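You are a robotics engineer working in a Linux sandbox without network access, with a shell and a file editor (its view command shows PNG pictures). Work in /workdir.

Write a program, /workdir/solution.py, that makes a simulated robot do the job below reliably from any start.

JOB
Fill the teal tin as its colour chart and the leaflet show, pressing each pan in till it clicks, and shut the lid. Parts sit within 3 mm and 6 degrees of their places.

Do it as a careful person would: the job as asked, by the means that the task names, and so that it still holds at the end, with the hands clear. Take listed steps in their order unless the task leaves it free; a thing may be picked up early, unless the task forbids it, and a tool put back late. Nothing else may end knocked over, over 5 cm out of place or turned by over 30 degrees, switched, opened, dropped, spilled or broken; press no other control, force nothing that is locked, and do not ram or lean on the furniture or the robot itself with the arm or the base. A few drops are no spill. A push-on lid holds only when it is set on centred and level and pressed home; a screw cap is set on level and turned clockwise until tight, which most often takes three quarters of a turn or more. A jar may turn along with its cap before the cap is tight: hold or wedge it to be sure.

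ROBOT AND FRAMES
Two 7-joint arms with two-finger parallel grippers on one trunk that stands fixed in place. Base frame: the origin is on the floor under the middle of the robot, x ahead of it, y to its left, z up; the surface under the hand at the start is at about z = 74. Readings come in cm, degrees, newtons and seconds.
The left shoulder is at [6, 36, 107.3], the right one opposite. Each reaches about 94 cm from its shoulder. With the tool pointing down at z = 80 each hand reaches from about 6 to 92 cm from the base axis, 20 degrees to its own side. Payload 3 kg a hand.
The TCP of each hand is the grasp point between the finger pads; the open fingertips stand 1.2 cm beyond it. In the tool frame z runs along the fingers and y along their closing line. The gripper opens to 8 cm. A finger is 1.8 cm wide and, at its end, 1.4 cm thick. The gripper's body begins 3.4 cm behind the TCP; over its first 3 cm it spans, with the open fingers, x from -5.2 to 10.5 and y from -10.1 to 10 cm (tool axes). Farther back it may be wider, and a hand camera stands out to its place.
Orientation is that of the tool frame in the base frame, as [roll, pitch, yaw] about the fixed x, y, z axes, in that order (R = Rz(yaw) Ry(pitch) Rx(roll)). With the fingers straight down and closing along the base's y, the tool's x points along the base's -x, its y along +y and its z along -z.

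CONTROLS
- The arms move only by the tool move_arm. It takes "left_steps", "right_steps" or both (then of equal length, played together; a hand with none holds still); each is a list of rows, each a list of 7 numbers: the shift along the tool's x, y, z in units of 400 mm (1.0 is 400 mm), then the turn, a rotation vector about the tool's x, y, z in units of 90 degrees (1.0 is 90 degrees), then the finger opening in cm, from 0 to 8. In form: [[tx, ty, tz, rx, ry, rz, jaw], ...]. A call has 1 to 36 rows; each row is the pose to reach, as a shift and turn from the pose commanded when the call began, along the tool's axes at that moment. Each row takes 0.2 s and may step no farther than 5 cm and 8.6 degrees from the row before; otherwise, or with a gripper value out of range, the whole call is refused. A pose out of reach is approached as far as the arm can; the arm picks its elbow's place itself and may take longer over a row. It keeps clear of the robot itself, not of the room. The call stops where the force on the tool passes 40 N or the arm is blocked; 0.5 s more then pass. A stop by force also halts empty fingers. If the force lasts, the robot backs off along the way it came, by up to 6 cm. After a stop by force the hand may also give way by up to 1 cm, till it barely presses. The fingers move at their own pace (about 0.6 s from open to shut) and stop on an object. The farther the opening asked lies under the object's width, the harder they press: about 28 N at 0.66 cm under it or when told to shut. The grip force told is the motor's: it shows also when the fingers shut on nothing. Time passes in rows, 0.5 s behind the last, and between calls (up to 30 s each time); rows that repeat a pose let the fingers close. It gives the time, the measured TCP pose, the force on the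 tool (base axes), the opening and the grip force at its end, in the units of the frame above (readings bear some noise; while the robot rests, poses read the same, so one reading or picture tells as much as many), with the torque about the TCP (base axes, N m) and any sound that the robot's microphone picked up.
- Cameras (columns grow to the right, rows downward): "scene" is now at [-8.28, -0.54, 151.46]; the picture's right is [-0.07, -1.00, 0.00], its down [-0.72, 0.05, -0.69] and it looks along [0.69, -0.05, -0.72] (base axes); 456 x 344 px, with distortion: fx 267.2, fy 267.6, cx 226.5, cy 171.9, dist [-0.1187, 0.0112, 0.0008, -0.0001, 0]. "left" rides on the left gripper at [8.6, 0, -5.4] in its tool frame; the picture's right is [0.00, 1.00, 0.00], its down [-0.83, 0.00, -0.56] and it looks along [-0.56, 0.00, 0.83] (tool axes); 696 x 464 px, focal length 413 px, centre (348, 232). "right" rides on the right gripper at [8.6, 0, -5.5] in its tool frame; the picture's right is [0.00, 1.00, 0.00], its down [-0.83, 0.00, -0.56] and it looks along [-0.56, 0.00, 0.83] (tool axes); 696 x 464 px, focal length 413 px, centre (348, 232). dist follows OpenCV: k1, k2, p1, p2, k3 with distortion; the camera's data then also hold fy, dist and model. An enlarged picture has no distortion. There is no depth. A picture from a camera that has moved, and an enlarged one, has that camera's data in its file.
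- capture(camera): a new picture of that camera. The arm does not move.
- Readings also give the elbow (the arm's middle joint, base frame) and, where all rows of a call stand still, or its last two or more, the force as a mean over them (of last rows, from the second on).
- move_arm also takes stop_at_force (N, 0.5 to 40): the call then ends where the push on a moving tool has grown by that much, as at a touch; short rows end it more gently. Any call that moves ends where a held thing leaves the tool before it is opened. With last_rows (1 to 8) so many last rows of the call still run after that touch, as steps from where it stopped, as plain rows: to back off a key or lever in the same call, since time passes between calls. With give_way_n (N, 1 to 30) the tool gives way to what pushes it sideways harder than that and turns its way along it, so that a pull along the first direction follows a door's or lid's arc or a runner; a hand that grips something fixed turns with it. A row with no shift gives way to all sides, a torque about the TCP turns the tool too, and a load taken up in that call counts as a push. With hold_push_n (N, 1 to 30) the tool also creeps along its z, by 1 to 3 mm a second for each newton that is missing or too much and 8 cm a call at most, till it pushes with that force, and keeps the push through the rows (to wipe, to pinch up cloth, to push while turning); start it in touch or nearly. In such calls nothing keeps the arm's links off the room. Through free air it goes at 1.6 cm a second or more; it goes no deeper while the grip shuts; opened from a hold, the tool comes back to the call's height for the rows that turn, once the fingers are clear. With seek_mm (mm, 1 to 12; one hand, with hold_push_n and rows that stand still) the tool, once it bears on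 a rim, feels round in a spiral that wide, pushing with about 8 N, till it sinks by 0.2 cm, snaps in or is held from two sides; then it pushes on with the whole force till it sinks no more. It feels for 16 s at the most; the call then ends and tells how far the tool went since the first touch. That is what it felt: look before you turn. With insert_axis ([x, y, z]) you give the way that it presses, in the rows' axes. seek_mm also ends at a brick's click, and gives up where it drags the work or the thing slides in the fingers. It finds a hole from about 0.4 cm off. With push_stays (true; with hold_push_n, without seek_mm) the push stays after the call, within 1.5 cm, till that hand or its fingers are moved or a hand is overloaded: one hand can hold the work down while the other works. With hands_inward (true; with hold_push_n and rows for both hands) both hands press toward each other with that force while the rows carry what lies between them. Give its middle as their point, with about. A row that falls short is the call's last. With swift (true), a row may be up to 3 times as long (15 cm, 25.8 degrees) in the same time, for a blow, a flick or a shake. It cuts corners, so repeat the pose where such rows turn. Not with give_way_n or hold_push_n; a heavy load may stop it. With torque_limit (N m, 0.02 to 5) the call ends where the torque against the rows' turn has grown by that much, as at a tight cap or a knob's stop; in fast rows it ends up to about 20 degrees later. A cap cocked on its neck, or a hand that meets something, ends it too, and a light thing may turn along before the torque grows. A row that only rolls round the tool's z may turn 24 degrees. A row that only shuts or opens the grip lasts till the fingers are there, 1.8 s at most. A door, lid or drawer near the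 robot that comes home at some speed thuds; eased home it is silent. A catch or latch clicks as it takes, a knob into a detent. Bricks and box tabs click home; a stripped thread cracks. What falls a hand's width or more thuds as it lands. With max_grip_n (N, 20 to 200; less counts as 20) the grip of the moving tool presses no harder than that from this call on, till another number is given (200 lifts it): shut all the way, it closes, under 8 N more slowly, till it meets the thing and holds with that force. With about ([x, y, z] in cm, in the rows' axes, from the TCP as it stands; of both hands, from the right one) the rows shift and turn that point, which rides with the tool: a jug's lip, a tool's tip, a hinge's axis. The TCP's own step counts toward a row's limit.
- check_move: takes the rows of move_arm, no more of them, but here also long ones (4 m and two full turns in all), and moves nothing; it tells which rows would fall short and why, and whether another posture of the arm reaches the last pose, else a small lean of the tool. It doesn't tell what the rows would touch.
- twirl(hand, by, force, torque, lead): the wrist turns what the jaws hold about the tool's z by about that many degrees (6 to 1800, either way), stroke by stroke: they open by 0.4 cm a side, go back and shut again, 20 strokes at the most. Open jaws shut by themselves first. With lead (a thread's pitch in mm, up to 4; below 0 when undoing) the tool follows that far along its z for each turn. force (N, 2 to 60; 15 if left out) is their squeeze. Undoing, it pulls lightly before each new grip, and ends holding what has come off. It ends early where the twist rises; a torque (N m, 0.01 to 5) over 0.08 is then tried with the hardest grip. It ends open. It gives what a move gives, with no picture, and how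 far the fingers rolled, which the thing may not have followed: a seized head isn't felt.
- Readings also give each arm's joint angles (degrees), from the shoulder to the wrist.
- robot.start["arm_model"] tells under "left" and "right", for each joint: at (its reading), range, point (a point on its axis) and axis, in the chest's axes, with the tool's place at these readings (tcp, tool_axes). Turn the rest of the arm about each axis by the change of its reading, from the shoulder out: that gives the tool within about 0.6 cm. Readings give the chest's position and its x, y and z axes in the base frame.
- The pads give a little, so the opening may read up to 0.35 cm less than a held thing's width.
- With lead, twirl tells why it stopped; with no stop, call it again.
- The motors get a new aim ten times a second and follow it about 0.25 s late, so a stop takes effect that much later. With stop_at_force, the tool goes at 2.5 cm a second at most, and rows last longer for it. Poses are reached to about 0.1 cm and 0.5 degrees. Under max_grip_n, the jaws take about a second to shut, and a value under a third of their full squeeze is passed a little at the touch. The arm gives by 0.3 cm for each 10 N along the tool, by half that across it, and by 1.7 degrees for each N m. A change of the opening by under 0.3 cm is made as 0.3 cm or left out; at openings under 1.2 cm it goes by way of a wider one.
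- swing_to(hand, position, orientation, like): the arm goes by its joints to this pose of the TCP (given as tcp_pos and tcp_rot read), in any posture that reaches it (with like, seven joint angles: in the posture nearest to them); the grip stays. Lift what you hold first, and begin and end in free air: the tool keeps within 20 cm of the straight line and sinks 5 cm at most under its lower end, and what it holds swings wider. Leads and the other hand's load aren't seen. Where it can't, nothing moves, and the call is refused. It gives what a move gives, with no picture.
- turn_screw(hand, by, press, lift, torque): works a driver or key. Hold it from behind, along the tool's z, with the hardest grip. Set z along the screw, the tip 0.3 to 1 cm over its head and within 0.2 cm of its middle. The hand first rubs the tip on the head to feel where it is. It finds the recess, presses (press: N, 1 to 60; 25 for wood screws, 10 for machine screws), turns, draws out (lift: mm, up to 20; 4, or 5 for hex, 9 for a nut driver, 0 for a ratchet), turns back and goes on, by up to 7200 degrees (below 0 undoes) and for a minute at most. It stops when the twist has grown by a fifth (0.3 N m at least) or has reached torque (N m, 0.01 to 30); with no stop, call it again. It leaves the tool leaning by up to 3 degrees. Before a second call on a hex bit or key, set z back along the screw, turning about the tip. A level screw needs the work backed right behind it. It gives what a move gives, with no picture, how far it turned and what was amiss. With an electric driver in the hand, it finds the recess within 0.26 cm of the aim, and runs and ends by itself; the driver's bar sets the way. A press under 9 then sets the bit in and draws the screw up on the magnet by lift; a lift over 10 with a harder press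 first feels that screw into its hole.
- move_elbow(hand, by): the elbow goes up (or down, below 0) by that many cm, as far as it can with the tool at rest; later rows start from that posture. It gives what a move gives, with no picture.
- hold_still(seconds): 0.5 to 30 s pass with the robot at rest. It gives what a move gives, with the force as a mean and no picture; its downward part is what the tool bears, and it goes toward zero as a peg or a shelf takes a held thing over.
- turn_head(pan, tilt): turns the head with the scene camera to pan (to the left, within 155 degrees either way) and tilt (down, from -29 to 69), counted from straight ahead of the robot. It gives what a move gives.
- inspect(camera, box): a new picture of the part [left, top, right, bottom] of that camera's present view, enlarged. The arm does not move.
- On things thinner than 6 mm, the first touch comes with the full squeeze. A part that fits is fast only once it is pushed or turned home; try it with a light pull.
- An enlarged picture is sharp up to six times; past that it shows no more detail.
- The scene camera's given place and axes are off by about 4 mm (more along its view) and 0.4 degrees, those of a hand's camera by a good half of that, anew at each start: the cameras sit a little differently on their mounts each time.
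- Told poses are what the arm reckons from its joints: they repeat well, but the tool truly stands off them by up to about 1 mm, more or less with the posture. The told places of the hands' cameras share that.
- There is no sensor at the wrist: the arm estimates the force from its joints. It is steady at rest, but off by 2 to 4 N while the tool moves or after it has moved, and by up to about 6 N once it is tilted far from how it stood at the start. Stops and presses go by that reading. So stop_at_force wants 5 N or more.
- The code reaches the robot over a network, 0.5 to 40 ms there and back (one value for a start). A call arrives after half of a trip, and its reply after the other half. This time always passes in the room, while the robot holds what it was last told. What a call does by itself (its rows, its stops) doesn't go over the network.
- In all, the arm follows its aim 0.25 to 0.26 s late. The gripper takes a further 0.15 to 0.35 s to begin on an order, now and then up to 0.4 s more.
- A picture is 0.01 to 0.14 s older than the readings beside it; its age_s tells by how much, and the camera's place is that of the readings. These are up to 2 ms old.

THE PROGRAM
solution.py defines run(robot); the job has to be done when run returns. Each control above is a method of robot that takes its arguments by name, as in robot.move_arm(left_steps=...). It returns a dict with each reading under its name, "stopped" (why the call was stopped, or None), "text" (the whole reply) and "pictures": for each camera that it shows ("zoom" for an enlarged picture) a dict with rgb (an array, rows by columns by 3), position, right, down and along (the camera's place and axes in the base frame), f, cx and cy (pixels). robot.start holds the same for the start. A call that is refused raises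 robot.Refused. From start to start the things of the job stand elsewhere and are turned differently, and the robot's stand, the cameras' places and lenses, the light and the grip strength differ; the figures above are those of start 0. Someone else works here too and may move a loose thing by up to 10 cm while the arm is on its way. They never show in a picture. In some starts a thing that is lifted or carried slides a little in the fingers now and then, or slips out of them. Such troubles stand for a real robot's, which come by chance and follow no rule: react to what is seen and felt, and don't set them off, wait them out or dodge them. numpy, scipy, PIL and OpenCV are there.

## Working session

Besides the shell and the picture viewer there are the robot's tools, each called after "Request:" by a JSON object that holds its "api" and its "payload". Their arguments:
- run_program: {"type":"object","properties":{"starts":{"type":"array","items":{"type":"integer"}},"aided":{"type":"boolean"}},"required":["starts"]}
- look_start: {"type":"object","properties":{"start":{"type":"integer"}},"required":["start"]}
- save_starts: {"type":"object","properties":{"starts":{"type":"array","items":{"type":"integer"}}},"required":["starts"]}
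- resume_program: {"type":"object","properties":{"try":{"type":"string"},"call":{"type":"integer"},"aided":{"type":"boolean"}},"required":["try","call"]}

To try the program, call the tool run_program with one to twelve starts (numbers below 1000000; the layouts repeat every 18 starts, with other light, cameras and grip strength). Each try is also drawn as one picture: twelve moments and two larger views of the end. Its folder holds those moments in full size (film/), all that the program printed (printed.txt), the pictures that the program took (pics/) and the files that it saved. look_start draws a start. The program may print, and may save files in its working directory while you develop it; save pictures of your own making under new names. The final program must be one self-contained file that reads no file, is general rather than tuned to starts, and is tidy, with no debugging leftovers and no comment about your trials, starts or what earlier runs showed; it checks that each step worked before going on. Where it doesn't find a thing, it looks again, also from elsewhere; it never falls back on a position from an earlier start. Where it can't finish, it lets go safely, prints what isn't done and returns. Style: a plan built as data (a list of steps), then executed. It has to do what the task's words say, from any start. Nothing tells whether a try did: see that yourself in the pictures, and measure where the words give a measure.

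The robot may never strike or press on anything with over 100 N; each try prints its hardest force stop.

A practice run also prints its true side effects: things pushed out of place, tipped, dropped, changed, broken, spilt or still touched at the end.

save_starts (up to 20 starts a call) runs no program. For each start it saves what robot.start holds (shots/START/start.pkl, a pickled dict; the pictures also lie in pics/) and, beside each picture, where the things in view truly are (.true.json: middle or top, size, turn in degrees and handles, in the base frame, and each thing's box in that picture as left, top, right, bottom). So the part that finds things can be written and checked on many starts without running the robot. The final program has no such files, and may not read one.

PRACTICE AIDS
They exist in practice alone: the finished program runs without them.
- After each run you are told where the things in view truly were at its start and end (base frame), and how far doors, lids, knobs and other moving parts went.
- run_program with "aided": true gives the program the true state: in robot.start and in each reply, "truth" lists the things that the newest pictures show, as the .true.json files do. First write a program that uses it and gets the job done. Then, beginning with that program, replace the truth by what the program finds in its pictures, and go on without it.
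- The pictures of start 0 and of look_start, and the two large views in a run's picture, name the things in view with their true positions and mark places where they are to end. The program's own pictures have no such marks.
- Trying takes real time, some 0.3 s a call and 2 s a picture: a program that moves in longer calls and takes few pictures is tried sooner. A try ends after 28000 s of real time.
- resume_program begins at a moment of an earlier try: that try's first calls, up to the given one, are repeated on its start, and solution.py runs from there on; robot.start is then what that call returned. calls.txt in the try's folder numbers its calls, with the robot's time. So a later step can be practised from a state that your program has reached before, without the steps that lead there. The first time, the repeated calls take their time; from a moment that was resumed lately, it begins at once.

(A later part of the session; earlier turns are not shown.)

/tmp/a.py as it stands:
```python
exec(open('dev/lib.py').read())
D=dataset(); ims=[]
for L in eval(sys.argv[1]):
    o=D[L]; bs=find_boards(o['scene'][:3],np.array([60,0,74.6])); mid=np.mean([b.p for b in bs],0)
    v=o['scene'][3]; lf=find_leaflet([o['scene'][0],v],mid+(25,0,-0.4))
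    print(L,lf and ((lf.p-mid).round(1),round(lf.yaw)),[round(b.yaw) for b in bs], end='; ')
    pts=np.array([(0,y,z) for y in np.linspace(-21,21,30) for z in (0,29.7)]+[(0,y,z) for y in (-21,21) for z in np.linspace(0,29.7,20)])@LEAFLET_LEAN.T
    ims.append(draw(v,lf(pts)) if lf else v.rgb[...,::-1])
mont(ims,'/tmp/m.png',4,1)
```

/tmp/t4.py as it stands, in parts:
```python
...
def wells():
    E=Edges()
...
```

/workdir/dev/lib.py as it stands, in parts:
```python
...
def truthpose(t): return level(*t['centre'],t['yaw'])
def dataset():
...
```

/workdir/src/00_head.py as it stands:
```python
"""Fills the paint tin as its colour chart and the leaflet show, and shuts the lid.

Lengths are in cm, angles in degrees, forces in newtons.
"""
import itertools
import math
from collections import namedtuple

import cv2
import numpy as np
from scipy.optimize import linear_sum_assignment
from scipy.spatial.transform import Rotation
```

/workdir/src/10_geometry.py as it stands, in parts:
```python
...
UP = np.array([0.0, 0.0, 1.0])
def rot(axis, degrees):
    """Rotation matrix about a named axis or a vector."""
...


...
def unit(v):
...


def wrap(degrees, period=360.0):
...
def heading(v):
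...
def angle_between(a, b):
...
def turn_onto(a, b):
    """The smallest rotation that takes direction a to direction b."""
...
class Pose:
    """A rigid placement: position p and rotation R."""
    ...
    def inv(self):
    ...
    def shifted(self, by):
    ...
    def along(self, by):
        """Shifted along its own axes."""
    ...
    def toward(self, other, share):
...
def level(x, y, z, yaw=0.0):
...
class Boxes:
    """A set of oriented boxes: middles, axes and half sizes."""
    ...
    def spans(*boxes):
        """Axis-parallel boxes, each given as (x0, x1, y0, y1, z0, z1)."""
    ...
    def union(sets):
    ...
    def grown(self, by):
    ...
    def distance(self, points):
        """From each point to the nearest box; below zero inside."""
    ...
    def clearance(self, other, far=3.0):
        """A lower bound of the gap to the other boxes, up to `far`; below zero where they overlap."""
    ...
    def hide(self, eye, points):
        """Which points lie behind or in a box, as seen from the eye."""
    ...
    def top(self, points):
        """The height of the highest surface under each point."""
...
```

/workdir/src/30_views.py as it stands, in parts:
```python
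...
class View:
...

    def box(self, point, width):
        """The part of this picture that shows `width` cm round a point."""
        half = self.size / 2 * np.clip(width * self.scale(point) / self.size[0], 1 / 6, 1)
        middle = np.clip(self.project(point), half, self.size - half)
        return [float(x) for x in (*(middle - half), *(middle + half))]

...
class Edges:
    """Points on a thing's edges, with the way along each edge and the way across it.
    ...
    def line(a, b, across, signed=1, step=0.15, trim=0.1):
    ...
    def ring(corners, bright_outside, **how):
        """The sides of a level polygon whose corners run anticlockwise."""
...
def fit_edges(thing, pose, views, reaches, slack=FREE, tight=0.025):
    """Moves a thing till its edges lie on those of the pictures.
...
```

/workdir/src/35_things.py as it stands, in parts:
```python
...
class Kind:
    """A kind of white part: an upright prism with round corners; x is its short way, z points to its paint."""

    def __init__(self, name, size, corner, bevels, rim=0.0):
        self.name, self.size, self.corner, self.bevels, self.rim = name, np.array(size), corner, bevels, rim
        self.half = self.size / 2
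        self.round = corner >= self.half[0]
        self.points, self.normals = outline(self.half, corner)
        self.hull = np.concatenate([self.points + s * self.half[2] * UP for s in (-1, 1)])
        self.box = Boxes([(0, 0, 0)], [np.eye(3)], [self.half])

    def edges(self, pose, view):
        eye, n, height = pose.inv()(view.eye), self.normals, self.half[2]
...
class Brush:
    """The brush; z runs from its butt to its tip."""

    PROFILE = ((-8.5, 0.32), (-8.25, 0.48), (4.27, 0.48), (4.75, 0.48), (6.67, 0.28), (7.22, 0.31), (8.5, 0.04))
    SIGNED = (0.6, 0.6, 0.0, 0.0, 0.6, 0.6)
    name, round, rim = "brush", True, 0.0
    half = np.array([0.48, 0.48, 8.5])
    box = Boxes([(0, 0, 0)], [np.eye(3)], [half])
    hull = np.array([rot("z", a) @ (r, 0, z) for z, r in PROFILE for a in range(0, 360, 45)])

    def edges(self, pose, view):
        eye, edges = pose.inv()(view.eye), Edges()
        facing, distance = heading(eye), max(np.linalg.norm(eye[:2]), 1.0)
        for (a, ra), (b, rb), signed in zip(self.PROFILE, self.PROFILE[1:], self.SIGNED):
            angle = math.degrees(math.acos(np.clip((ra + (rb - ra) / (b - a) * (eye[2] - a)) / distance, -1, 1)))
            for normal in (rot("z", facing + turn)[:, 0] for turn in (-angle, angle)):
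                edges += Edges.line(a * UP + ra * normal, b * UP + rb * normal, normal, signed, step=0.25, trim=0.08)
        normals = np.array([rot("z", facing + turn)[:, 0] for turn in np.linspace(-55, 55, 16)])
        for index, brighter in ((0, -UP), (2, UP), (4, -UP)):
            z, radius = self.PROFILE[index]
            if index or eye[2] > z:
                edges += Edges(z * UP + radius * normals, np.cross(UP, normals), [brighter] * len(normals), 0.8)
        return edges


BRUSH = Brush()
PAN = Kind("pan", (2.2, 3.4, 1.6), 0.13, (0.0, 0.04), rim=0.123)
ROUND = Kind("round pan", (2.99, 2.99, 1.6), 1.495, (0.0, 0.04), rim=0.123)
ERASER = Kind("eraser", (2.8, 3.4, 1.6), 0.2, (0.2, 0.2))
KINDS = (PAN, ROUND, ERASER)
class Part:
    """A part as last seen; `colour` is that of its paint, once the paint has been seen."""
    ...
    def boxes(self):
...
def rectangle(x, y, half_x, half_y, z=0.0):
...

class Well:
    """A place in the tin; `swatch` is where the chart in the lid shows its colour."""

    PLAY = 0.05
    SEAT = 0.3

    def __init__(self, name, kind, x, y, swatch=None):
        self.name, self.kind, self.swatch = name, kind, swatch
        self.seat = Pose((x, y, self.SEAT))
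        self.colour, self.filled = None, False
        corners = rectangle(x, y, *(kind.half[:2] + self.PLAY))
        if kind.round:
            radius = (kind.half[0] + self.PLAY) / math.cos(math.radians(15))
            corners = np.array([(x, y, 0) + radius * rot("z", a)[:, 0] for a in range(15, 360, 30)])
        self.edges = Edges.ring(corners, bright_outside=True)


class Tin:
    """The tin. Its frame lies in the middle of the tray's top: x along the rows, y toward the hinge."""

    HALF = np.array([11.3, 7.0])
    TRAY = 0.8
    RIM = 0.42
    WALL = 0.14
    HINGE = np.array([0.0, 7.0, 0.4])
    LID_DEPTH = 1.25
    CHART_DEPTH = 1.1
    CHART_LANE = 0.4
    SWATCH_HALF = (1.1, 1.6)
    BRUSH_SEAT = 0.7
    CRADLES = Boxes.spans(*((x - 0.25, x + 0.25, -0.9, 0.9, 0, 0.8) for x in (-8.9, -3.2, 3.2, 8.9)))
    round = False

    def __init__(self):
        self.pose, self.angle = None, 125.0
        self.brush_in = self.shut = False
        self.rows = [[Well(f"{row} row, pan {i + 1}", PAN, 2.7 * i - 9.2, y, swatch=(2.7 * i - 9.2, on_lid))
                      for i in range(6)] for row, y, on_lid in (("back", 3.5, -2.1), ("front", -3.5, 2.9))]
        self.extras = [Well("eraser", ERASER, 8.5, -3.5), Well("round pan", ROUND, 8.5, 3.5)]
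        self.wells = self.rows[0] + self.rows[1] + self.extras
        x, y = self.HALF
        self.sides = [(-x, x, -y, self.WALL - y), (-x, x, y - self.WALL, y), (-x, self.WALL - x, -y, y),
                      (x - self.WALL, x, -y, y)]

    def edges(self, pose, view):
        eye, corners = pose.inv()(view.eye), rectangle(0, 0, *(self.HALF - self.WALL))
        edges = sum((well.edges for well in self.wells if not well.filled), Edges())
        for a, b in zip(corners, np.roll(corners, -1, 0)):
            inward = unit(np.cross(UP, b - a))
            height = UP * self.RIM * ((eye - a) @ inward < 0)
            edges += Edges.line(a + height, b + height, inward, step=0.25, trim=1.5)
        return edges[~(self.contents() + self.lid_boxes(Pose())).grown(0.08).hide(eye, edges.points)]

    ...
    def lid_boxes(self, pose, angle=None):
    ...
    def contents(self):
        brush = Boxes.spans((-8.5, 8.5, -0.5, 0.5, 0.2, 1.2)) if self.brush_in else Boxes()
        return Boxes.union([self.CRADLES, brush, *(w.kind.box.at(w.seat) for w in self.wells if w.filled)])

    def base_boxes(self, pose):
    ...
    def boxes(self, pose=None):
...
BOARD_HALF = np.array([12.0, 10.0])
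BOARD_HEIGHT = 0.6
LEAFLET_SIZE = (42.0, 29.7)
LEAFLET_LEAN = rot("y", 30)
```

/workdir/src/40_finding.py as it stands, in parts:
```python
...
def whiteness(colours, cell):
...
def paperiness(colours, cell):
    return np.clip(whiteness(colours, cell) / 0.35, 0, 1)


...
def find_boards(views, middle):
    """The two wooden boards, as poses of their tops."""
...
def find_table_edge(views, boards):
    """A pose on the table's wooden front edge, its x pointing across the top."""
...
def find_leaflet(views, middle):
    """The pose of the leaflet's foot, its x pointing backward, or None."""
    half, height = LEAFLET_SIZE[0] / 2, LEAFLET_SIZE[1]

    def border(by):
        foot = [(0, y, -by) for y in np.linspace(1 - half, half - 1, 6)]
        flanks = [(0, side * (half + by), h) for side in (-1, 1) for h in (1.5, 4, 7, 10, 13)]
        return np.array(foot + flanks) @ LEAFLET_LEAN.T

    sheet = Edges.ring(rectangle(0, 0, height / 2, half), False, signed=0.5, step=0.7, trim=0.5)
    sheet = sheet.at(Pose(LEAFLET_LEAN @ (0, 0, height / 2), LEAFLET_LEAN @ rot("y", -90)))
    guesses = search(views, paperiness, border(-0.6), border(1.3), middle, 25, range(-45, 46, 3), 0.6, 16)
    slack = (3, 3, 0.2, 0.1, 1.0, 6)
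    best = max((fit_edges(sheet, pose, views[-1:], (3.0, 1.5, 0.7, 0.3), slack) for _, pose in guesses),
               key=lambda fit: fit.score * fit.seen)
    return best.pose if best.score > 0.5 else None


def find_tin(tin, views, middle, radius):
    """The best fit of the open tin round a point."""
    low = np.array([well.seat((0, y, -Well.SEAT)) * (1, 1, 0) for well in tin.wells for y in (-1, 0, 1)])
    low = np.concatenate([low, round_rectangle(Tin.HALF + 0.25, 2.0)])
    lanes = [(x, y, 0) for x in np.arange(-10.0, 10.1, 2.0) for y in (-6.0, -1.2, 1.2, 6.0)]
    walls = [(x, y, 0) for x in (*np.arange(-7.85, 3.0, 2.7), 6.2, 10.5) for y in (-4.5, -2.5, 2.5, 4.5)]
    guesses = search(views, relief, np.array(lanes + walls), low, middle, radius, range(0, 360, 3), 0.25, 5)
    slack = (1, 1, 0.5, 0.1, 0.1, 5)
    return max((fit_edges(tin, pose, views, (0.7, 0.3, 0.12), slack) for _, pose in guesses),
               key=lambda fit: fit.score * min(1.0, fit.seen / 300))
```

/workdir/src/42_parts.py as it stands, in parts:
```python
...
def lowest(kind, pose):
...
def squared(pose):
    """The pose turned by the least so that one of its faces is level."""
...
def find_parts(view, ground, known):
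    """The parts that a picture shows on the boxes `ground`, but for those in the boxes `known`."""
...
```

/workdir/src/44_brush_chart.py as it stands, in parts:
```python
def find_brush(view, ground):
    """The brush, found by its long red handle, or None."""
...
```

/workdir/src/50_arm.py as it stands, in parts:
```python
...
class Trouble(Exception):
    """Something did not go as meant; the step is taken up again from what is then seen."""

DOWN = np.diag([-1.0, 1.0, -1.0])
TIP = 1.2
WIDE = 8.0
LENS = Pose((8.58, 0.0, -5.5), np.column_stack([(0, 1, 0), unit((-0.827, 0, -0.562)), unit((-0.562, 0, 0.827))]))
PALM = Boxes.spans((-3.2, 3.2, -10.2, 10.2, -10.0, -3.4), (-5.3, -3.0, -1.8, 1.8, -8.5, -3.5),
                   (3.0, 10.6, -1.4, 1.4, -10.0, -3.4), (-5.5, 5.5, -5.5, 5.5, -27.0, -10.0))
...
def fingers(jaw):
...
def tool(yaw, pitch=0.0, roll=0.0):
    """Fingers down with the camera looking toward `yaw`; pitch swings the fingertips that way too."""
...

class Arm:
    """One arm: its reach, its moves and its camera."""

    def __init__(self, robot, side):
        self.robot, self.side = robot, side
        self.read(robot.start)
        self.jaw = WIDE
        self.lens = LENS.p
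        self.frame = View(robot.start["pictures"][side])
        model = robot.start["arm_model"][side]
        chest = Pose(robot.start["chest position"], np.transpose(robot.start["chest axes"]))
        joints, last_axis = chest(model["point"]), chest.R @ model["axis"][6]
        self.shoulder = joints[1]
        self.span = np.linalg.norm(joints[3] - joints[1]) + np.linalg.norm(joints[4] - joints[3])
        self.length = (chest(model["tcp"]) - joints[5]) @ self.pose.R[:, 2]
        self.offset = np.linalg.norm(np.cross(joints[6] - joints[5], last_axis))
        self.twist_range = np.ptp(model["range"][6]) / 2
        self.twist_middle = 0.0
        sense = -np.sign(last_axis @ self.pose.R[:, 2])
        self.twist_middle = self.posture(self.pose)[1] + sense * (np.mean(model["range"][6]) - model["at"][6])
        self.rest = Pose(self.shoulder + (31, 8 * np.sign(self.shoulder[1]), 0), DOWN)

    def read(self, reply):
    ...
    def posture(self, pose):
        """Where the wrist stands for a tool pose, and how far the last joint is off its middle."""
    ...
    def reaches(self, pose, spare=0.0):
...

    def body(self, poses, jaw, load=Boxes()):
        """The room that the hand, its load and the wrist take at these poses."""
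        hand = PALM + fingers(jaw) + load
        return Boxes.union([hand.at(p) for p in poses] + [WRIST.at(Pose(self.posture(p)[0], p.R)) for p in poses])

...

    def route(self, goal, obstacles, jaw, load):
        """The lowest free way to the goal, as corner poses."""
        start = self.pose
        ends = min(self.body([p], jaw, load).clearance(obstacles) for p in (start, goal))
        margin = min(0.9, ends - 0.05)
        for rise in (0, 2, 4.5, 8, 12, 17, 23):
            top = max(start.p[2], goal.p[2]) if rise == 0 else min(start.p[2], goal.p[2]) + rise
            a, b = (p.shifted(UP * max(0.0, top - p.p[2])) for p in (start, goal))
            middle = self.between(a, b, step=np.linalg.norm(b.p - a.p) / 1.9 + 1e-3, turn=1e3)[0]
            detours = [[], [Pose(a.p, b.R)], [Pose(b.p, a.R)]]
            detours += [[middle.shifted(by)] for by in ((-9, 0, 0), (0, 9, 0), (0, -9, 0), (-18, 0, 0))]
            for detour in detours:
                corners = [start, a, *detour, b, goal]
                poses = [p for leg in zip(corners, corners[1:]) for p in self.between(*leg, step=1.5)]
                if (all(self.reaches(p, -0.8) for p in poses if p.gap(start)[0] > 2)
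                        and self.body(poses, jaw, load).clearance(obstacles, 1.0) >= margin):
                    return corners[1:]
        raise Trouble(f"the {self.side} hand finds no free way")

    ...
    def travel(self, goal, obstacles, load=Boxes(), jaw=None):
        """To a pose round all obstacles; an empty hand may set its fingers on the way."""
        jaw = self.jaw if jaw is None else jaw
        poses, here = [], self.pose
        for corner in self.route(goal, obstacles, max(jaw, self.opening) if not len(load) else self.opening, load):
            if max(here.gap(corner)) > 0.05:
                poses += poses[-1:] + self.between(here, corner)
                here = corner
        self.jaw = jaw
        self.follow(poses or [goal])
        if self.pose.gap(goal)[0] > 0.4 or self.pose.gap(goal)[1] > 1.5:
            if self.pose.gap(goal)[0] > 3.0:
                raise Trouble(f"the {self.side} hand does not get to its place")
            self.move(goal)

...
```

View /tmp/m.png

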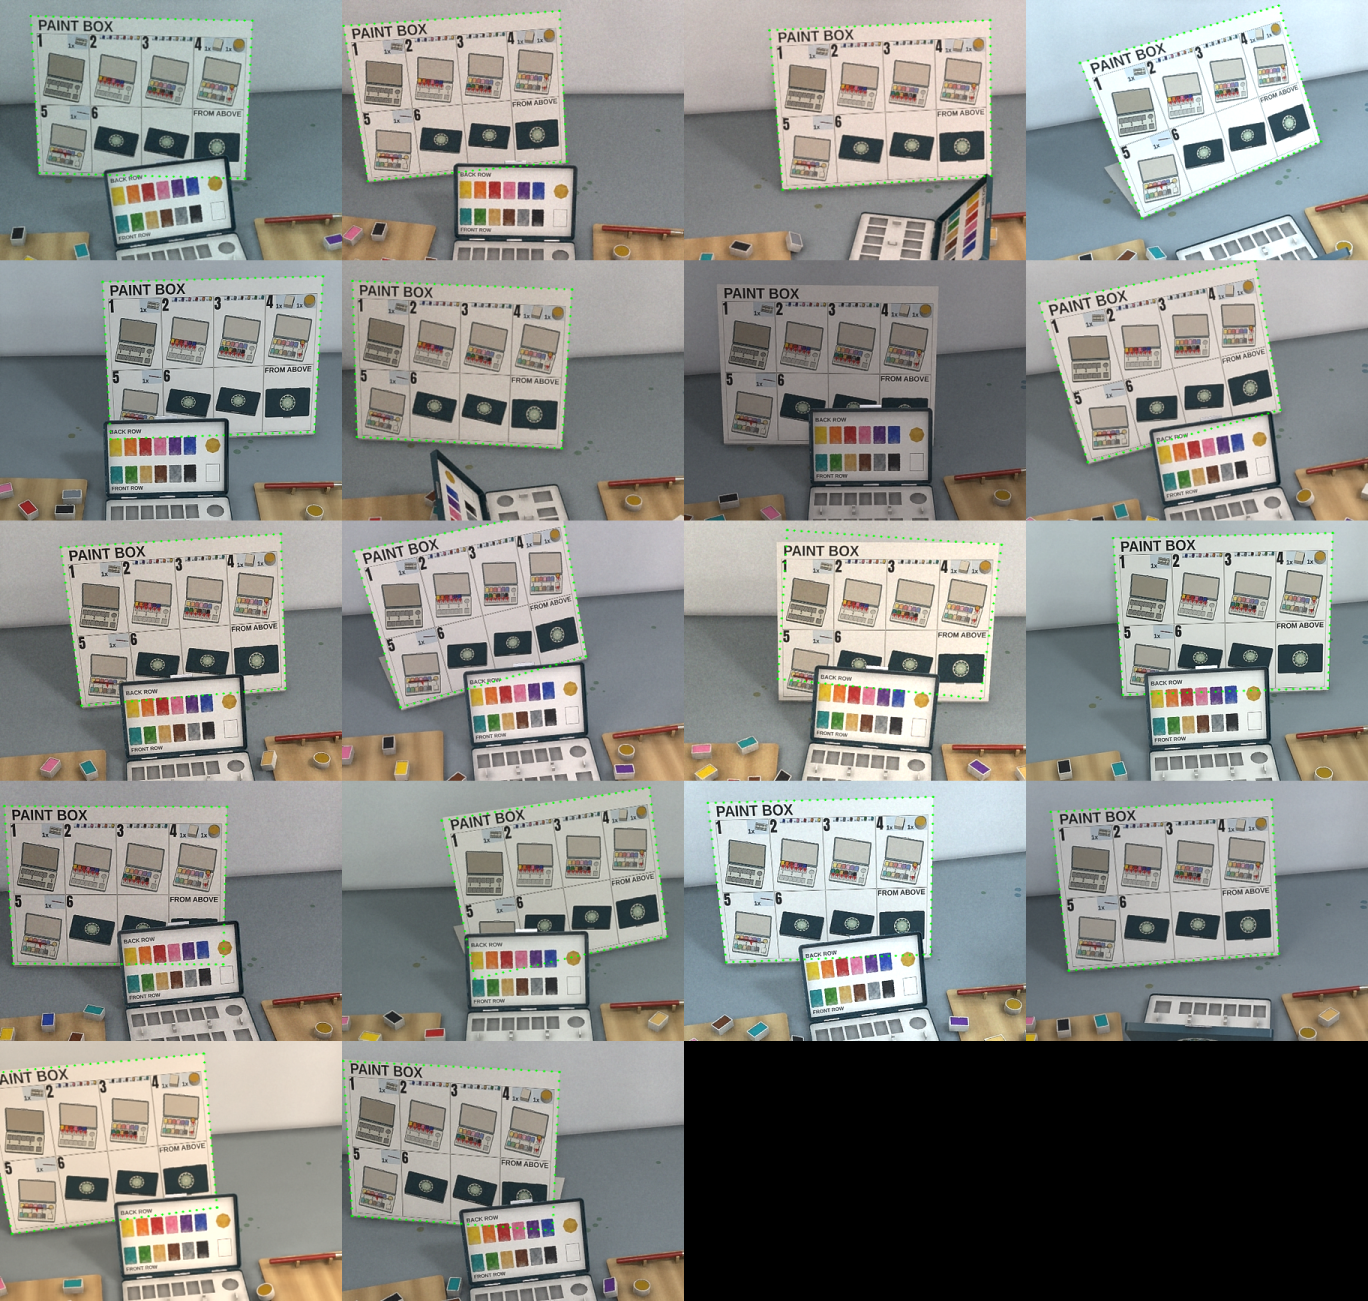

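```bash
cd /workdir; python - <<'E'
p='src/40_finding.py'; s=open(p).read()
a=s.index('    def border(by):'); b=s.index('    sheet = Edges.ring')
s=s[:a]+'''    def probes(beyond, drawn):
        foot = [(y, -beyond) for y in np.linspace(1 - half, half - 1, 6)]
        flanks = [(side * (half + beyond), h) for side in (-1, 1) for h in (2, 5, 8, 11.5)]
        drawings = [(y + dy, drawn) for y in (5.1, -5.1, -15.3) for dy in (-2.5, 2.5)]
        return np.array([(0, y, h) for y, h in foot + flanks + drawings]) @ LEAFLET_LEAN.T

'''+s[b:]
s=s.replace("border(-0.6), border(1.3), middle, 25, range(-45, 46, 3), 0.6, 16)","probes(-0.6, 11.5), probes(1.3, 8), middle, 25, range(-45, 46, 3), 0.6, 12)")
s=s.replace("return np.clip(whiteness(colours, cell) / 0.35, 0, 1)","return np.clip(whiteness(colours, cell) / 0.35, -1, 1)")
s=s.replace('''key=lambda fit: fit.score * fit.seen)
    return best.pose if best.score > 0.5 else None''','''key=lambda fit: fit.score * fit.seen)
    return best.pose if best.score > 0.45 else None''')
open(p,'w').write(s)
E
python /tmp/a.py "range(18)"
```

```text
0 (array([29.4,  4.6, -0.6]), -8) [0, -2]; 1 (array([28.1,  8.1, -0.7]), 9) [-5, -9]; 2 (array([24.5, -5.8,  0. ]), -2) [-1, -1]; 3 (array([24.1, -5.6, -0.1]), 17) [0, 1]; 4 (array([24.9, -9.7,  0.2]), 2) [0, -3]; 5 (array([26.9, 10.5, -0.2]), -11) [-1, 1]; 6 (array([26. ,  5. ,  0.1]), -11) [0, 0]; 7 (array([26.8,  2.8,  0.5]), 10) [0, 0]; 8 (array([26.1, -1.2,  0.1]), 1) [0, 0]; 9 (array([28. ,  3.3, -0.4]), 15) [2, -2]; 10 (array([24.9, -5.5, -0.1]), -1) [-1, -1]; 11 (array([26.6, -6.6,  0.5]), -6) [0, 4]; 12 (array([26.1, 11.1, -0. ]), -8) [2, 0]; 13 (array([ 27.7, -11.4,  -0.1]), 15) [0, -1]; 14 (array([25.8,  5.1,  0.4]), -7) [-4, 0]; 15 (array([25.7,  3.4, -0.1]), -1) [1, 1]; 16 (array([27.6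, 11. , -0.1]), 3) [-1, 0]; 17 (array([27.7, 14.1,  0.1]), -16) [0, 5]; 
```

```bash
cd /workdir; python - <<'E'
p='src/35_things.py'; s=open(p).read()
a=s.index('class Well:'); b=s.index('class Tin:')
s=s[:a]+'''class Well:
    """A place in the tin for a kind of part; `swatch` is where the chart in the lid shows its colour."""

    PLAY = 0.05

    def __init__(self, name, kind, x, y, swatch=None):
        self.name, self.kind, self.swatch = name, kind, swatch
        self.colour, self.filled = None, False
        self.seat, self.let_go = Pose((x, y, 0.3)), (0.25, 0.5)
        self.mouth = self.paint = Edges()
        if kind is BRUSH:
            self.seat, self.let_go = Pose((x, y, 0.7), rot("y", 90) @ rot("z", 180)), (0.3, 0.95)
        elif kind.round:
            radius = (kind.half[0] + self.PLAY) / math.cos(math.radians(15))
            self.mouth = Edges.ring(np.array([(x, y, 0) + radius * rot("z", a)[:, 0] for a in range(15, 360, 30)]), True)
        else:
            self.mouth = Edges.ring(rectangle(x, y, *(kind.half[:2] + self.PLAY)), True)
        if kind is PAN:
            self.paint = Edges.ring(self.seat(rectangle(0, 0, *(kind.half[:2] - kind.rim), kind.half[2])), True)


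'''+s[b:]
s=s.replace("    BRUSH_SEAT = 0.7\n","")
s=s.replace("self.brush_in = self.shut = False","self.shut = False")
s=s.replace('''Well("round pan", ROUND, 8.5, 3.5)]
        self.wells = self.rows[0] + self.rows[1] + self.extras
''','''Well("round pan", ROUND, 8.5, 3.5)]
        self.cradle = Well("brush", BRUSH, 0.0, 0.0)
        self.wells = [*self.rows[0], *self.rows[1], *self.extras, self.cradle]
''')
s=s.replace("sum((well.edges for well in self.wells if not well.filled), Edges())","sum((well.mouth for well in self.wells if not well.filled), Edges())\n        landmarks = Edges() if len(edges) else sum((well.paint for well in self.wells), Edges())")
s=s.replace("return edges[~(self.contents() + self.lid_boxes(Pose())).grown(0.08).hide(eye, edges.points)]","""edges = edges[~self.contents().grown(0.08).hide(eye, edges.points)] + landmarks
        return edges[~self.lid_boxes(Pose()).grown(0.08).hide(eye, edges.points)]""")
s=s.replace('''        brush = Boxes.spans((-8.5, 8.5, -0.5, 0.5, 0.2, 1.2)) if self.brush_in else Boxes()
        return Boxes.union([self.CRADLES, brush, *(w.kind.box.at(w.seat) for w in self.wells if w.filled)])''','''        return Boxes.union([self.CRADLES, *(w.kind.box.at(w.seat) for w in self.wells if w.filled)])''')
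s=s.replace('''def __init__(self, name, size, corner, bevels, rim=0.0):
        self.name, self.size, self.corner, self.bevels, self.rim = name, np.array(size), corner, bevels, rim
        self.half = self.size / 2
''','''def __init__(self, name, size, corner, bevels, bite, rim=0.0):
        self.name, self.half, self.corner, self.bevels, self.rim = name, np.array(size) / 2, corner, bevels, rim
        self.grip = Pose((0, 0, self.half[2] + TIP - bite), tool(90))
''')
s=s.replace('''(0.0, 0.04), rim=0.123)
ROUND''','''(0.0, 0.04), bite=0.33, rim=0.123)
ROUND''').replace('''1.495, (0.0, 0.04), rim''','''1.495, (0.0, 0.04), bite=0.6, rim''').replace("0.2, (0.2, 0.2))","0.2, (0.2, 0.2), bite=0.65)")
s=s.replace('''    box = Boxes([(0, 0, 0)], [np.eye(3)], [half])
''','''    box = Boxes([(0, 0, 0)], [np.eye(3)], [half])
    grip = Pose((TIP - 0.3, 0, 0), rot("y", -90))
''')
s=s.replace('''z points to its paint."""''','''z points to its paint.

    `grip` is the tool's pose on it for setting it into the tin, the fingertips `bite` below its top.
    """''')
open(p,'w').write(s)

p='src/50_arm.py'; s=open(p).read()
a=s.index('DOWN = np.diag'); b=s.index('class Arm:')
hand=s[a:b]; s=s[:a]+s[b:]
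open(p,'w').write(s)
open('src/20_hand.py','w').write('# ---------------------------------------------------------------- the hand\n\n'+hand)

p='src/40_finding.py'; s=open(p).read()
s=s.replace("np.array([well.seat((0, y, -Well.SEAT)) * (1, 1, 0) for well in tin.wells for y in (-1, 0, 1)])","np.array([well.seat((0, y, 0)) * (1, 1, 0) for well in tin.wells[:-1] for y in (-1, 0, 1)])")
open(p,'w').write(s)
p='src/30_views.py'; s=open(p).read()
s=s.replace('''    def box(self, point''','''    def behind(self, boxes):
        """The same picture, with more known to be in the way."""
        view = copy.copy(self)
        view.hidden = self.hidden + boxes
        return view

    def box(self, point''')
open(p,'w').write(s)
p='src/00_head.py'; s=open(p).read()
s=s.replace("import itertools","import copy\nimport itertools")
open(p,'w').write(s)
E
cat > src/60_bench.py <<'E'
# ---------------------------------------------------------------- what is known, and what can be done with it

HOVER = 3.5
Grasp = namedtuple("Grasp", "cost arm hold jaw")


def turned(R):
    return Pose(R=R)


def upright_rank(kind, R):
    """How a part let go in this attitude comes to lie: 0 as it should, 1 on a side, 2 upside down, 3 in doubt."""
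    if kind is BRUSH:
        return 0
    lean = abs(R[2]) / kind.half
    lean = (np.linalg.norm(lean[:2]), lean[2]) if kind.round else lean
    second, first = np.argsort(lean)[-2:]
    if lean[first] < 1.5 * lean[second]:
        return 3
    return 1 if first < len(lean) - 1 else 2 * int(R[2, 2] < 0 and kind is not ERASER)


def steadied(part):
    """The part's pose, a round part turned about its axis so that its y is level."""
    pose = part.pose
    if not part.kind.round or pose.tilt < 3:
        return pose
    return pose @ turned(rot("z", heading(UP @ pose.R)))


def fine_holds(part):
    """Tool poses on a part, in its frame, with which it can go straight into the tin."""
    kind, base = part.kind, part.pose.inv() @ steadied(part)
    if kind is BRUSH:
        return [base @ turned(rot("z", roll)) @ kind.grip.along((slide, 0, 0)) @ turned(rot("z", flip))
                for roll in (0, -7, 7, -14, 14, -20, 20) for flip in (0, 180) for slide in (0, -1.2, 1.2)]
    return [base @ turned(rot("z", spin)) @ kind.grip for spin in range(0, 360, 15 if kind.round else 180)]


def deep_holds(part):
    """Tool poses on a part, in its frame, that take it firmly by its middle at some slant."""
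    pose, holds = steadied(part), []
    if part.kind is BRUSH:
        return holds
    for spin in range(0, 360, 30 if part.kind.round else 90):
        across = pose.R @ rot("z", spin)[:, 0]
        if abs(across[2]) < 0.45:
            down = unit(across[2] * across - UP)
            R = np.column_stack([np.cross(across, down), across, down])
            holds += [part.pose.inv() @ Pose(pose.p, R @ rot("y", -pitch)).along((0, 0, -back))
                      for pitch in (0, -12, -24, 12, 24, 34, 44) for back in (0.7, 1.0, 1.35)]
    return holds


def width_in(kind, hold):
    """How wide a part is between the fingers."""
    return np.ptp(hold.inv()(kind.hull)[:, 1])


def aligned(kind, held, attitude, pose):
    """The tool pose nearest to an attitude that puts the part `held` (in the tool's frame) at a pose."""
    fix = turn_onto(attitude @ held.R[:, 2], pose.R[:, 2])
    if not kind.round:
        fix = rot("z", wrap(pose.yaw - heading(fix @ attitude @ held.R[:, 0]), 180)) @ fix
    return Pose(pose.p - fix @ attitude @ held.p, fix @ attitude)


def slant(pose):
    return angle_between(pose.R[:, 2], -UP)


class Bench:
    """The table and the things on it, as last seen."""

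    def __init__(self, arms, table):
        self.arms, self.table = arms, table
        self.boards, self.parts = [], []
        self.edge = self.leaflet = None
        self.rests = Boxes()
        self.tin = Tin()

    # --- room

    def ground(self):
        board = Boxes.spans((-BOARD_HALF[0], BOARD_HALF[0], -BOARD_HALF[1], BOARD_HALF[1], -BOARD_HEIGHT, 0))
        boards = (board.at(Pose((*b.p[:2], self.table + BOARD_HEIGHT), b.R)) for b in self.boards)
        return Boxes.union([Boxes.spans((10, 200, -150, 150, self.table - 4, self.table)), *boards])

    def fixtures(self):
        """The leaflet and the brush's rests."""
        if not self.leaflet:
            return self.rests
        half, height = LEAFLET_SIZE[0] / 2, LEAFLET_SIZE[1]
        sheet = Boxes.spans((0, 6, -half, half, 0, height)).at(turned(LEAFLET_LEAN))
        return self.rests + (sheet + Boxes.spans((0, 25, -half, half, 0, 2))).grown(1.5).at(self.leaflet)

    def loose(self, but=None):
        return Boxes.union([part.boxes() for part in self.parts if part is not but])

    def things(self, but=None):
        """All that stands on the table; before the tin is found, the room that it may take."""
        tin = self.tin.boxes() if self.tin.pose else Boxes.spans((30, 120, -80, 80, self.table, self.table + 17))
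        return tin + self.fixtures() + self.loose(but)

    def obstacles(self, but=None):
        return self.ground() + self.things(but)

    @staticmethod
    def room(arm, poses, jaw, obstacles, spare=0.5):
        """The gap that the hand keeps at these poses, up to 1 cm; below zero if they won't do."""
        if not all(arm.reaches(pose, spare) for pose in poses):
            return -1.0
        tips = Boxes.union([fingers(jaw).at(pose) for pose in poses])
        return min(arm.body(poses).clearance(obstacles, 1.5) - 0.5, tips.clearance(obstacles, 1.0))

    # --- looking

    def viewpoint(self, targets, distance, turn=0.0, facing=None):
        """The arm and pose from which the targets are best seen, looking `turn` degrees off the arm's own way."""
        point, obstacles, options = targets.mean(0), self.obstacles(), []
        screens = self.tin.lid_boxes(self.tin.pose) if self.tin.pose else Boxes()
        for arm, off, tilt in itertools.product(self.arms, range(-180, 180, 20), (5, 20, 32, 44)):
            R = tool(heading(point - arm.shoulder) + off, tilt - LENS_SLANT)
            eye = point - distance * R @ LENS.R[:, 2]
            pose = Pose(eye - R @ LENS.p, R)
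            if arm.reaches(pose, 1.0):
                cost = abs(wrap(off - turn)) + abs(tilt - 22) + 300 * screens.hide(eye, targets).mean()
                cost += 0.8 * np.linalg.norm(point - arm.shoulder) + 15 * arm.parked
                cost += 0 if facing is None else 4 * max(0, angle_between(facing, eye - point) - 45)
                options.append((cost, arm, pose))
        for _, arm, pose in sorted(options, key=lambda option: option[0]):
            if self.room(arm, [pose], WIDE, obstacles) > 0.9:
                return arm, pose
        raise Trouble("no hand can look there")

    # --- taking and setting down

    def grasps(self, part, holds, arms):
        """Those of the holds that these arms can take, the best first."""
        obstacles, found = self.obstacles(but=part), []
        for arm, hold in itertools.product(arms, holds):
            pose, width = part.pose @ hold, width_in(part.kind, hold)
            poses = [pose, pose.along((0, 0, -1.7)), pose.along((0, 0, -HOVER))]
            for play in (1.3, 0.7) if slant(pose) < 50 else ():
                gap = self.room(arm, poses, width + play, obstacles)
                if gap > 0.12:
                    twist = max(0.0, abs(arm.posture(pose)[1]) - 90)
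                    cost = 0.1 * slant(pose) + 0.03 * twist - 4 * min(gap, 0.7) - 2 * play + 2 * np.linalg.norm(hold.p)
                    found.append(Grasp(cost + 0.05 * np.linalg.norm(pose.p - arm.pose.p), arm, hold, width + play))
                    break
        return sorted(found, key=lambda grasp: grasp.cost)

    def entry(self, arm, well, held, tin=None, spare=0.5):
        """The tool pose at which the arm lets a part go into its well, or None."""
        tin, kind, options = tin or self.tin.pose, well.kind, []
        seat, base = tin @ well.seat, self.tin.base_boxes(tin)
        around = self.tin.lid_boxes(tin) + self.fixtures() + self.ground()
        for yaw in range(0, 360, 15 if kind is ROUND else 90):
            attitude = tool(tin.yaw + 90 + yaw)
            pose = aligned(kind, held, attitude, seat)
            if pose.gap(Pose(pose.p, attitude))[1] < 35 and arm.reaches(pose, spare):
                options.append((abs(wrap(yaw)) + 0.5 * abs(arm.posture(pose)[1]), pose))
        for _, pose in sorted(options, key=lambda option: option[0]):
            jaw = width_in(kind, held.inv()) + 0.6
            for lift in np.arange(well.let_go[0], well.let_go[1] + 0.01, 0.025):
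                at = pose.shifted(lift * UP)
                if fingers(jaw).at(at).clearance(base, 0.1) > 0.02:
                    if self.room(arm, [at, at.shifted(2.5 * UP)], jaw, around, spare) > 0.1:
                        return at
                    break
        return None

    def setters(self, well, tin=None, spare=0.5):
        """The arms that can fill a well."""
        holds = fine_holds(Part(well.kind, well.seat))[:4 if well.kind is BRUSH else 1]
        return [arm for arm in self.arms if any(self.entry(arm, well, hold.inv(), tin, spare) for hold in holds)]

    def spots(self, part, near):
        """Free, flat places on the table and the boards, those on the way to `near` first."""
        reach = np.linalg.norm(part.kind.half[:2]) + 0.8
        grid = self.edge(np.array([(x, y, 0) for x in np.arange(6.0, 36, 2) for y in np.arange(-44.0, 45, 2)]))
        grid[:, 2] = self.table + 3
        ground = self.ground()
        levels = np.array([ground.top(grid + reach * rot("z", a)[:, 0]) for a in range(0, 360, 45)])
        grid[:, 2] = levels[0]
        free = self.things(but=part).distance(grid + 0.8 * UP)
        way = np.linalg.norm(grid - part.pose.p, axis=1) + 0.5 * np.linalg.norm(grid - near, axis=1)
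        fit = (np.ptp(levels, axis=0) < 0.1) & (free > reach + 1.5)
        return grid[fit][np.argsort((way - 3 * np.minimum(free, 7))[fit])]

    def landing(self, arm, part, held, well, limit):
        """A tool pose at which the arm sets a part down, lying better than rank `limit`, or None.

        A part that ends upright must be fit to be taken on to its well.
        """
        kind, obstacles = part.kind, self.obstacles(but=part)
        jaw = width_in(kind, held.inv()) + 1.0
        flat = turn_onto(DOWN @ held.R[:, 2], UP) @ DOWN
        attitudes = [flat] if slant(turned(flat)) < 45 else []
        attitudes += sorted((tool(0, pitch) for pitch in (-24, -18, 30, 38, 44)), key=lambda R: -(R @ held.R)[2, 2])
        attitudes = sorted((R for R in attitudes if upright_rank(kind, R @ held.R) < limit),
                           key=lambda R: upright_rank(kind, R @ held.R))
        setters, spots = self.setters(well), self.spots(part, self.tin.pose(well.seat.p))
        for attitude, spot in itertools.product(attitudes, spots[:240:2]):
            for yaw in heading(spot - arm.shoulder) + np.array([0, -30, 30, -60, 60, -90, 90, -125, 125]):
                R = rot("z", yaw) @ attitude
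                lying = Pose(spot, R @ held.R)
                lying = lying.shifted(UP * (spot[2] + 0.12 - lowest(kind, lying)))
                pose = lying @ held.inv()
                if self.room(arm, [pose, pose.shifted(2.5 * UP)], jaw, obstacles) < 0.1:
                    continue
                if upright_rank(kind, lying.R):
                    return pose
                before, part.pose = part.pose, Pose(spot + kind.half[2] * UP, turn_onto(lying.R[:, 2], UP) @ lying.R)
                onward = self.grasps(part, fine_holds(part)[::3 if kind.round else 1], setters)
                part.pose = before
                if onward:
                    return pose
        return None

    def next_grasp(self, part, well):
        """How to take a part: for its well if that can be done, else so that it can be set down better."""
        rank = min(upright_rank(part.kind, part.pose.R), 2)
        direct = self.grasps(part, fine_holds(part), self.setters(well)) if rank == 0 else []
        if direct:
            return direct[0]

        def promise(grasp):
            lean = min(turned(tool(0, pitch) @ grasp.hold.R.T).tilt for pitch in range(-24, 45, 4))
            return grasp.cost + (0.25 * lean if rank < 2 else 0.1 * lean)

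        grasps = sorted(self.grasps(part, deep_holds(part), self.arms), key=promise)
        for grasp in grasps[:40]:
            if self.landing(grasp.arm, part, grasp.hold.inv(), well, max(rank, 1)):
                return grasp
        return None

    # --- the lid and the tin

    def lid_push(self, tin=None, leans=(0, 8, 15, 22, 28), spare=0.5):
        """An arm and the poses along which its shut fingers push the lid nearly home, or None."""
        tin = tin or self.tin.pose
        obstacles = self.ground() + self.fixtures() + self.loose()
        angles = np.linspace(self.tin.angle + 12, 7, 34)
        for most, x, arm, flip in itertools.product(leans, (0, 4, -4, 8, -8), self.arms, (90, -90)):
            path = []
            for angle in angles:
                lid, over = self.tin.lid(tin, angle), np.clip((95 - angle) / 25, 0, 1)
                touch = lid((x, 1.6 * over - Tin.HALF[1], Tin.LID_DEPTH))
                tcp = touch + tin.R[:, 1] * 0.95 + UP * (1.4 * over - 0.2)
                sideways = np.cross(tcp - arm.shoulder, UP)
                lean = most * np.clip((angle - 40) / 70, 0, 1)
                path.append(Pose(tcp, rot(sideways, lean) @ tool(tin.yaw + flip)))
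                if not arm.reaches(path[-1], spare):
                    break
            else:
                path.insert(0, path[0].shifted(5 * UP))
                lids = (arm.body([pose]).clearance(self.tin.lid_boxes(tin, min(angle, self.tin.angle)))
                        for pose, angle in zip(path[1::3], angles[::3]))
                if self.room(arm, path[::3], 0.0, obstacles, spare) > 0.5 and min(lids) > 0.5:
                    return arm, path
        return None

    def workable(self, tin, spare):
        """Whether the rest of the job can be done with the tin at this pose."""
        for well in (well for well in reversed(self.tin.wells) if not well.filled):
            arms = self.setters(well, tin, spare)
            brushes = [part for part in self.parts if part.kind is BRUSH is well.kind]
            if not arms or any(not self.grasps(brush, fine_holds(brush), arms) for brush in brushes):
                return False
        return bool(self.lid_push(tin, (22,), spare))

    def tin_shift(self):
        """The least shift of the tin that makes it workable: the grasp on its wall and the tin's poses on the way."""
        start, (x, y) = self.tin.pose, Tin.HALF - Tin.WALL / 2
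        places = [(-x, 0, 90), (x, 0, 90), (0, -y, 0), (-6, -y, 0), (6, -y, 0)]
        holds = [Pose((u, v, TIP + 0.1), tool(yaw + flip)) for u, v, yaw in places for flip in (0, 180)]
        shifts = itertools.product(np.arange(0, 22, 1.5), (0, -1.5, 1.5, -3, 3, -6, 6), range(-28, 29, 7))
        others = self.loose() + self.fixtures() + Boxes.union([self.ground()]).raised_only(self.table)
        for back, aside, turn in sorted(shifts, key=lambda s: math.hypot(s[0], 1.5 * s[1], 0.25 * s[2])):
            goal = Pose(start.p + self.edge.R @ (-back, aside, 0), rot("z", turn) @ start.R)
            way = [start.toward(goal, share) for share in np.linspace(0, 1, 7)]
            gaps = (self.tin.boxes(pose).clearance(others) for pose in way)
            least = min(0.5, next(gaps) - 0.05)
            if self.edge.inv()(goal(rectangle(0, 0, x, y)))[:, 0].min() < 3 or any(gap < least for gap in gaps):
                continue
            if self.workable(goal, 1.2):
                obstacles = others + self.tin.lid_boxes(start)
                for hold, arm in itertools.product(holds, self.arms):
                    if (self.room(arm, [(start @ hold).shifted(z * UP) for z in (0, HOVER)], 1.4, obstacles) > 0.2
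                            and self.room(arm, [pose @ hold for pose in way], 1.4, others) > 0.2):
                        return Grasp(0, arm, hold, 1.3), goal
        return None


E
python - <<'E'
p='/workdir/src/60_bench.py'; s=open(p).read()
s=s.replace('''        boards = (board.at(Pose((*b.p[:2], self.table + BOARD_HEIGHT), b.R)) for b in self.boards)
        return Boxes.union([Boxes.spans((10, 200, -150, 150, self.table - 4, self.table)), *boards])
''','''        return Boxes.union([board.at(Pose((*b.p[:2], self.table + BOARD_HEIGHT), b.R)) for b in self.boards])

    def ground(self):
        return Boxes.spans((10, 200, -150, 150, self.table - 4, self.table)) + self.board_boxes()
''').replace('''    def ground(self):
        board =''','''    def board_boxes(self):
        board =''').replace("Boxes.union([self.ground()]).raised_only(self.table)","self.board_boxes()")
open(p,'w').write(s)
p='/workdir/src/20_hand.py'; s=open(p).read()
s=s.replace("PALM =","LENS_SLANT = angle_between(LENS.R[:, 2], UP)\nPALM =",1)
open(p,'w').write(s)
p='/workdir/src/50_arm.py'; s=open(p).read()
s=s.replace('''    def body(self, poses, jaw, load=Boxes()):
        """The room that the hand, its load and the wrist take at these poses."""
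        hand = PALM + fingers(jaw) + load
''','''    def body(self, poses, more=Boxes()):
        """The room that the palm and the wrist take at these poses, with more boxes that ride on the tool."""
        hand = PALM + more
''')
s=s.replace("def route(self, goal, obstacles, jaw, load):","def route(self, goal, obstacles, riding):")
s=s.replace("self.body([p], jaw, load)","self.body([p], riding)").replace("self.body(poses, jaw, load)","self.body(poses, riding)")
s=s.replace("self.route(goal, obstacles, max(jaw, self.opening) if not len(load) else self.opening, load)","self.route(goal, obstacles, fingers(self.opening) + (load if len(load) else fingers(jaw)))")
s=s.replace('''        self.rest = Pose(self.shoulder + (31, 8 * np.sign(self.shoulder[1]), 0), DOWN)
''','''        self.rest = Pose(self.shoulder + (33, 8 * np.sign(self.shoulder[1]), 0), DOWN)

    @property
    def parked(self):
        return self.pose.gap(self.rest)[0] < 2.0
''')
open(p,'w').write(s)
E
cat > dev/mkbench.py <<'E'
exec(open('/workdir/dev/lib.py').read())
D=dataset(); out={}
for L,o in D.items():
    T=o['truth']; b=Bench([],74.0); tin=b.tin
    b.boards=find_boards(o['scene'][:3],np.array([60,0,74.6])); mid=np.mean([x.p for x in b.boards],0)
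    b.edge=find_table_edge(o['scene'][:1],b.boards); b.leaflet=find_leaflet([o['scene'][0],o['scene'][3]],mid+(25,0,-0.4))
    tin.pose=truthpose(T['teal tin'])
    for s,d,k,vs in o['views']:
        if k or d==0: continue
        i=min((0,1),key=lambda i:np.linalg.norm(b.boards[i].p-mid-(0,d,0)))
        b.boards[i]=fit_edges(Edges.ring(rectangle(0,0,*BOARD_HALF),False,signed=0,step=0.5,trim=1.5),b.boards[i],vs[:1],(2,0.8,0.3),(1.5,1.5,0.01,0.01,0.01,4)).pose
        for v in vs[1:]: b.parts+=find_parts(v.behind(tin.boxes()),b.ground(),b.loose())
    b.parts.append(find_brush(o['views'][4][3][0],b.ground()))
    pk=lambda p:(p.p,p.R)
    out[L]=dict(boards=[pk(x) for x in b.boards],edge=pk(b.edge),leaflet=pk(b.leaflet),tin=pk(tin.pose),parts=[(min(T,key=lambda n:np.linalg.norm(T[n]['centre']-p.pose.p)),p.kind.name,pk(p.pose)) for p in b.parts])
    print(L,len(b.parts),end='; ')
pickle.dump(out,open('/workdir/dev/benches.pkl','wb'))
E
python dev/mkbench.py
cat > dev/plansim.py <<'E'
exec(open('/workdir/dev/lib.py').read())
B=pickle.load(open('/workdir/dev/benches.pkl','rb'))
names='yellow orange red pink purple blue teal green beige brown grey black eraser gold brush'.split()
class R_: pass
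def bench(L):
    r=R_(); r.start=pickle.load(open(f'/workdir/shots/{L}/start.pkl','rb')); arms=[Arm(r,s) for s in ('left','right')]
    for a in arms: a.pose=a.rest
    o=B[L]; b=Bench(arms,74.0); b.boards=[Pose(*x) for x in o['boards']]; b.edge=Pose(*o['edge']); b.leaflet=Pose(*o['leaflet']); b.tin.pose=Pose(*o['tin'])
    for n,k,p in o['parts']:
        q=Part({x.name:x for x in (*KINDS,BRUSH)}[k],Pose(*p)); q.name=n; b.parts.append(q)
    return b
if __name__=='__main__':
  for L in eval(sys.argv[1]):
    b=bench(L); t0=time.time(); line=[]
    if not b.workable(b.tin.pose,0.5):
        m=b.tin_shift()
        if m: line.append('SHIFT %s %s %.0f'%(m[0].arm.side,(m[1].p-b.tin.pose.p).round(1),wrap(m[1].yaw-b.tin.pose.yaw))); b.tin.pose=m[1]
        else: line.append('NOSHIFT!')
    line.append('(%.1fs)'%(time.time()-t0))
    for n,w in zip(names,b.tin.wells):
        p=[p for p in b.parts if n in p.name][0]; s=''
        for _ in range(4):
            g=b.next_grasp(p,w)
            if not g: s+='!!NONE'; break
            held=g.hold.inv(); sl=slant(p.pose@g.hold); s+=g.arm.side[0].upper()+('%d'%sl if sl>4 else '')
            if b.entry(g.arm,w,held): break
            l=b.landing(g.arm,p,held,w,max(1,min(2,upright_rank(p.kind,p.pose.R)))); ly=l@held; s+='>%s'%('%d'%ly.tilt if ly.tilt>3 else '')
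            p.pose=squared(ly); p.pose=p.pose.shifted(UP*(lowest(p.kind,ly)-0.12-lowest(p.kind,p.pose)))
        b.parts.remove(p); w.filled=True; line.append(s)
    lp=b.lid_push(); line.append('lid %s %d'%(lp[0].side,slant(lp[1][0])) if lp else 'NOLID!')
    print(L,' '.join(line),'%.1fs'%(time.time()-t0),flush=True)
E
timeout 550 python dev/plansim.py "range(18)"
```

```text
0 15; 1 15; 2 15; 3 15; 4 15; 5 15; 6 15; 7 15; 8 15; 9 15; 10 15; 11 15; 12 15; 13 15; 14 15; 15 15; 16 15; 17 15; 0 NOSHIFT! (30.0s) L R10 L>L L R R L L R L4 L L !!NONE !!NONE R NOLID! 205.6s
1 NOSHIFT! (19.9s) L R L L R L L L R L18 L L !!NONE !!NONE R NOLID! 249.1s
Still running in the background as job /tmp/bash_jobs.1000/c8cb6e0f37a0 (pid 3091).
```

```bash
cd /workdir; kill -- -$(cat /tmp/bash_jobs.1000/c8cb6e0f37a0/pid); sed -i 's/bite=0.6,/bite=0.4,/; s/bite=0.65)/bite=0.4)/' src/35_things.py
cat > /tmp/a.py <<'E'
__name__='x'; exec(open('/workdir/dev/plansim.py').read())
b=bench(1); tin=b.tin.pose; arm=b.arms[1]
for angle in np.linspace(137,7,14):
    lid, over = b.tin.lid(tin, angle), np.clip((95 - angle) / 25, 0, 1)
    touch = lid((0, 1.6 * over - Tin.HALF[1], Tin.LID_DEPTH))
    tcp = touch + tin.R[:, 1] * 0.95 + UP * (1.4 * over - 0.2)
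    p=Pose(tcp,tool(tin.yaw+90))
    print(angle,tcp,arm.reaches(p,0.5),arm.body([p]).clearance(b.tin.lid_boxes(tin,min(angle,125))),b.room(arm,[p],0,b.ground()+b.fixtures()+b.loose()),fingers(0).at(p).clearance(b.tin.lid_boxes(tin,min(angle,125))))
E
python /tmp/a.py
```

```text
137.0 [75.63  -1.365 83.634] True -0.15047749623643802 1.0 1.9374396084706178
127.0 [73.963 -1.306 85.429] True 1.6443659516345788 1.0 0.2696945474118956
117.0 [72.01  -1.238 86.907] True 2.1390633919638145 1.0 0.029999999999999694
107.0 [69.831 -1.162 88.023] True 2.382880022620427 1.0 0.029999999999986926
97.0 [67.49  -1.08  88.743] True 2.6515244303070467 1.0 0.029999999999985594
87.0 [65.087 -0.996 88.983] True 2.8316669038480717 1.0 -0.019864944300650084
77.0 [62.874 -0.919 88.808] True 2.935704558884866 1.0 -0.05894971135923373
67.0 [60.853 -0.849 88.303] True 3.0 1.0 0.02761514560357789
57.0 [58.843 -0.778 87.48 ] True 3.0 1.0 0.025160117038366167
47.0 [57.007 -0.714 86.321] True 3.0 1.0 0.021940611048572686
37.0 [55.4   -0.658 84.861] True 3.0 1.0 0.018054450694574425
27.0 [54.071 -0.612 83.143] True 3.0 1.0 0.013619714992193749
17.0 [53.059 -0.576 81.221] True 3.0 1.0 0.008771151141685668
7.0 [52.397 -0.553 79.152] True 3.0 1.0 0.0036560803021711413bash: kill: (-3091) - No such process
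```

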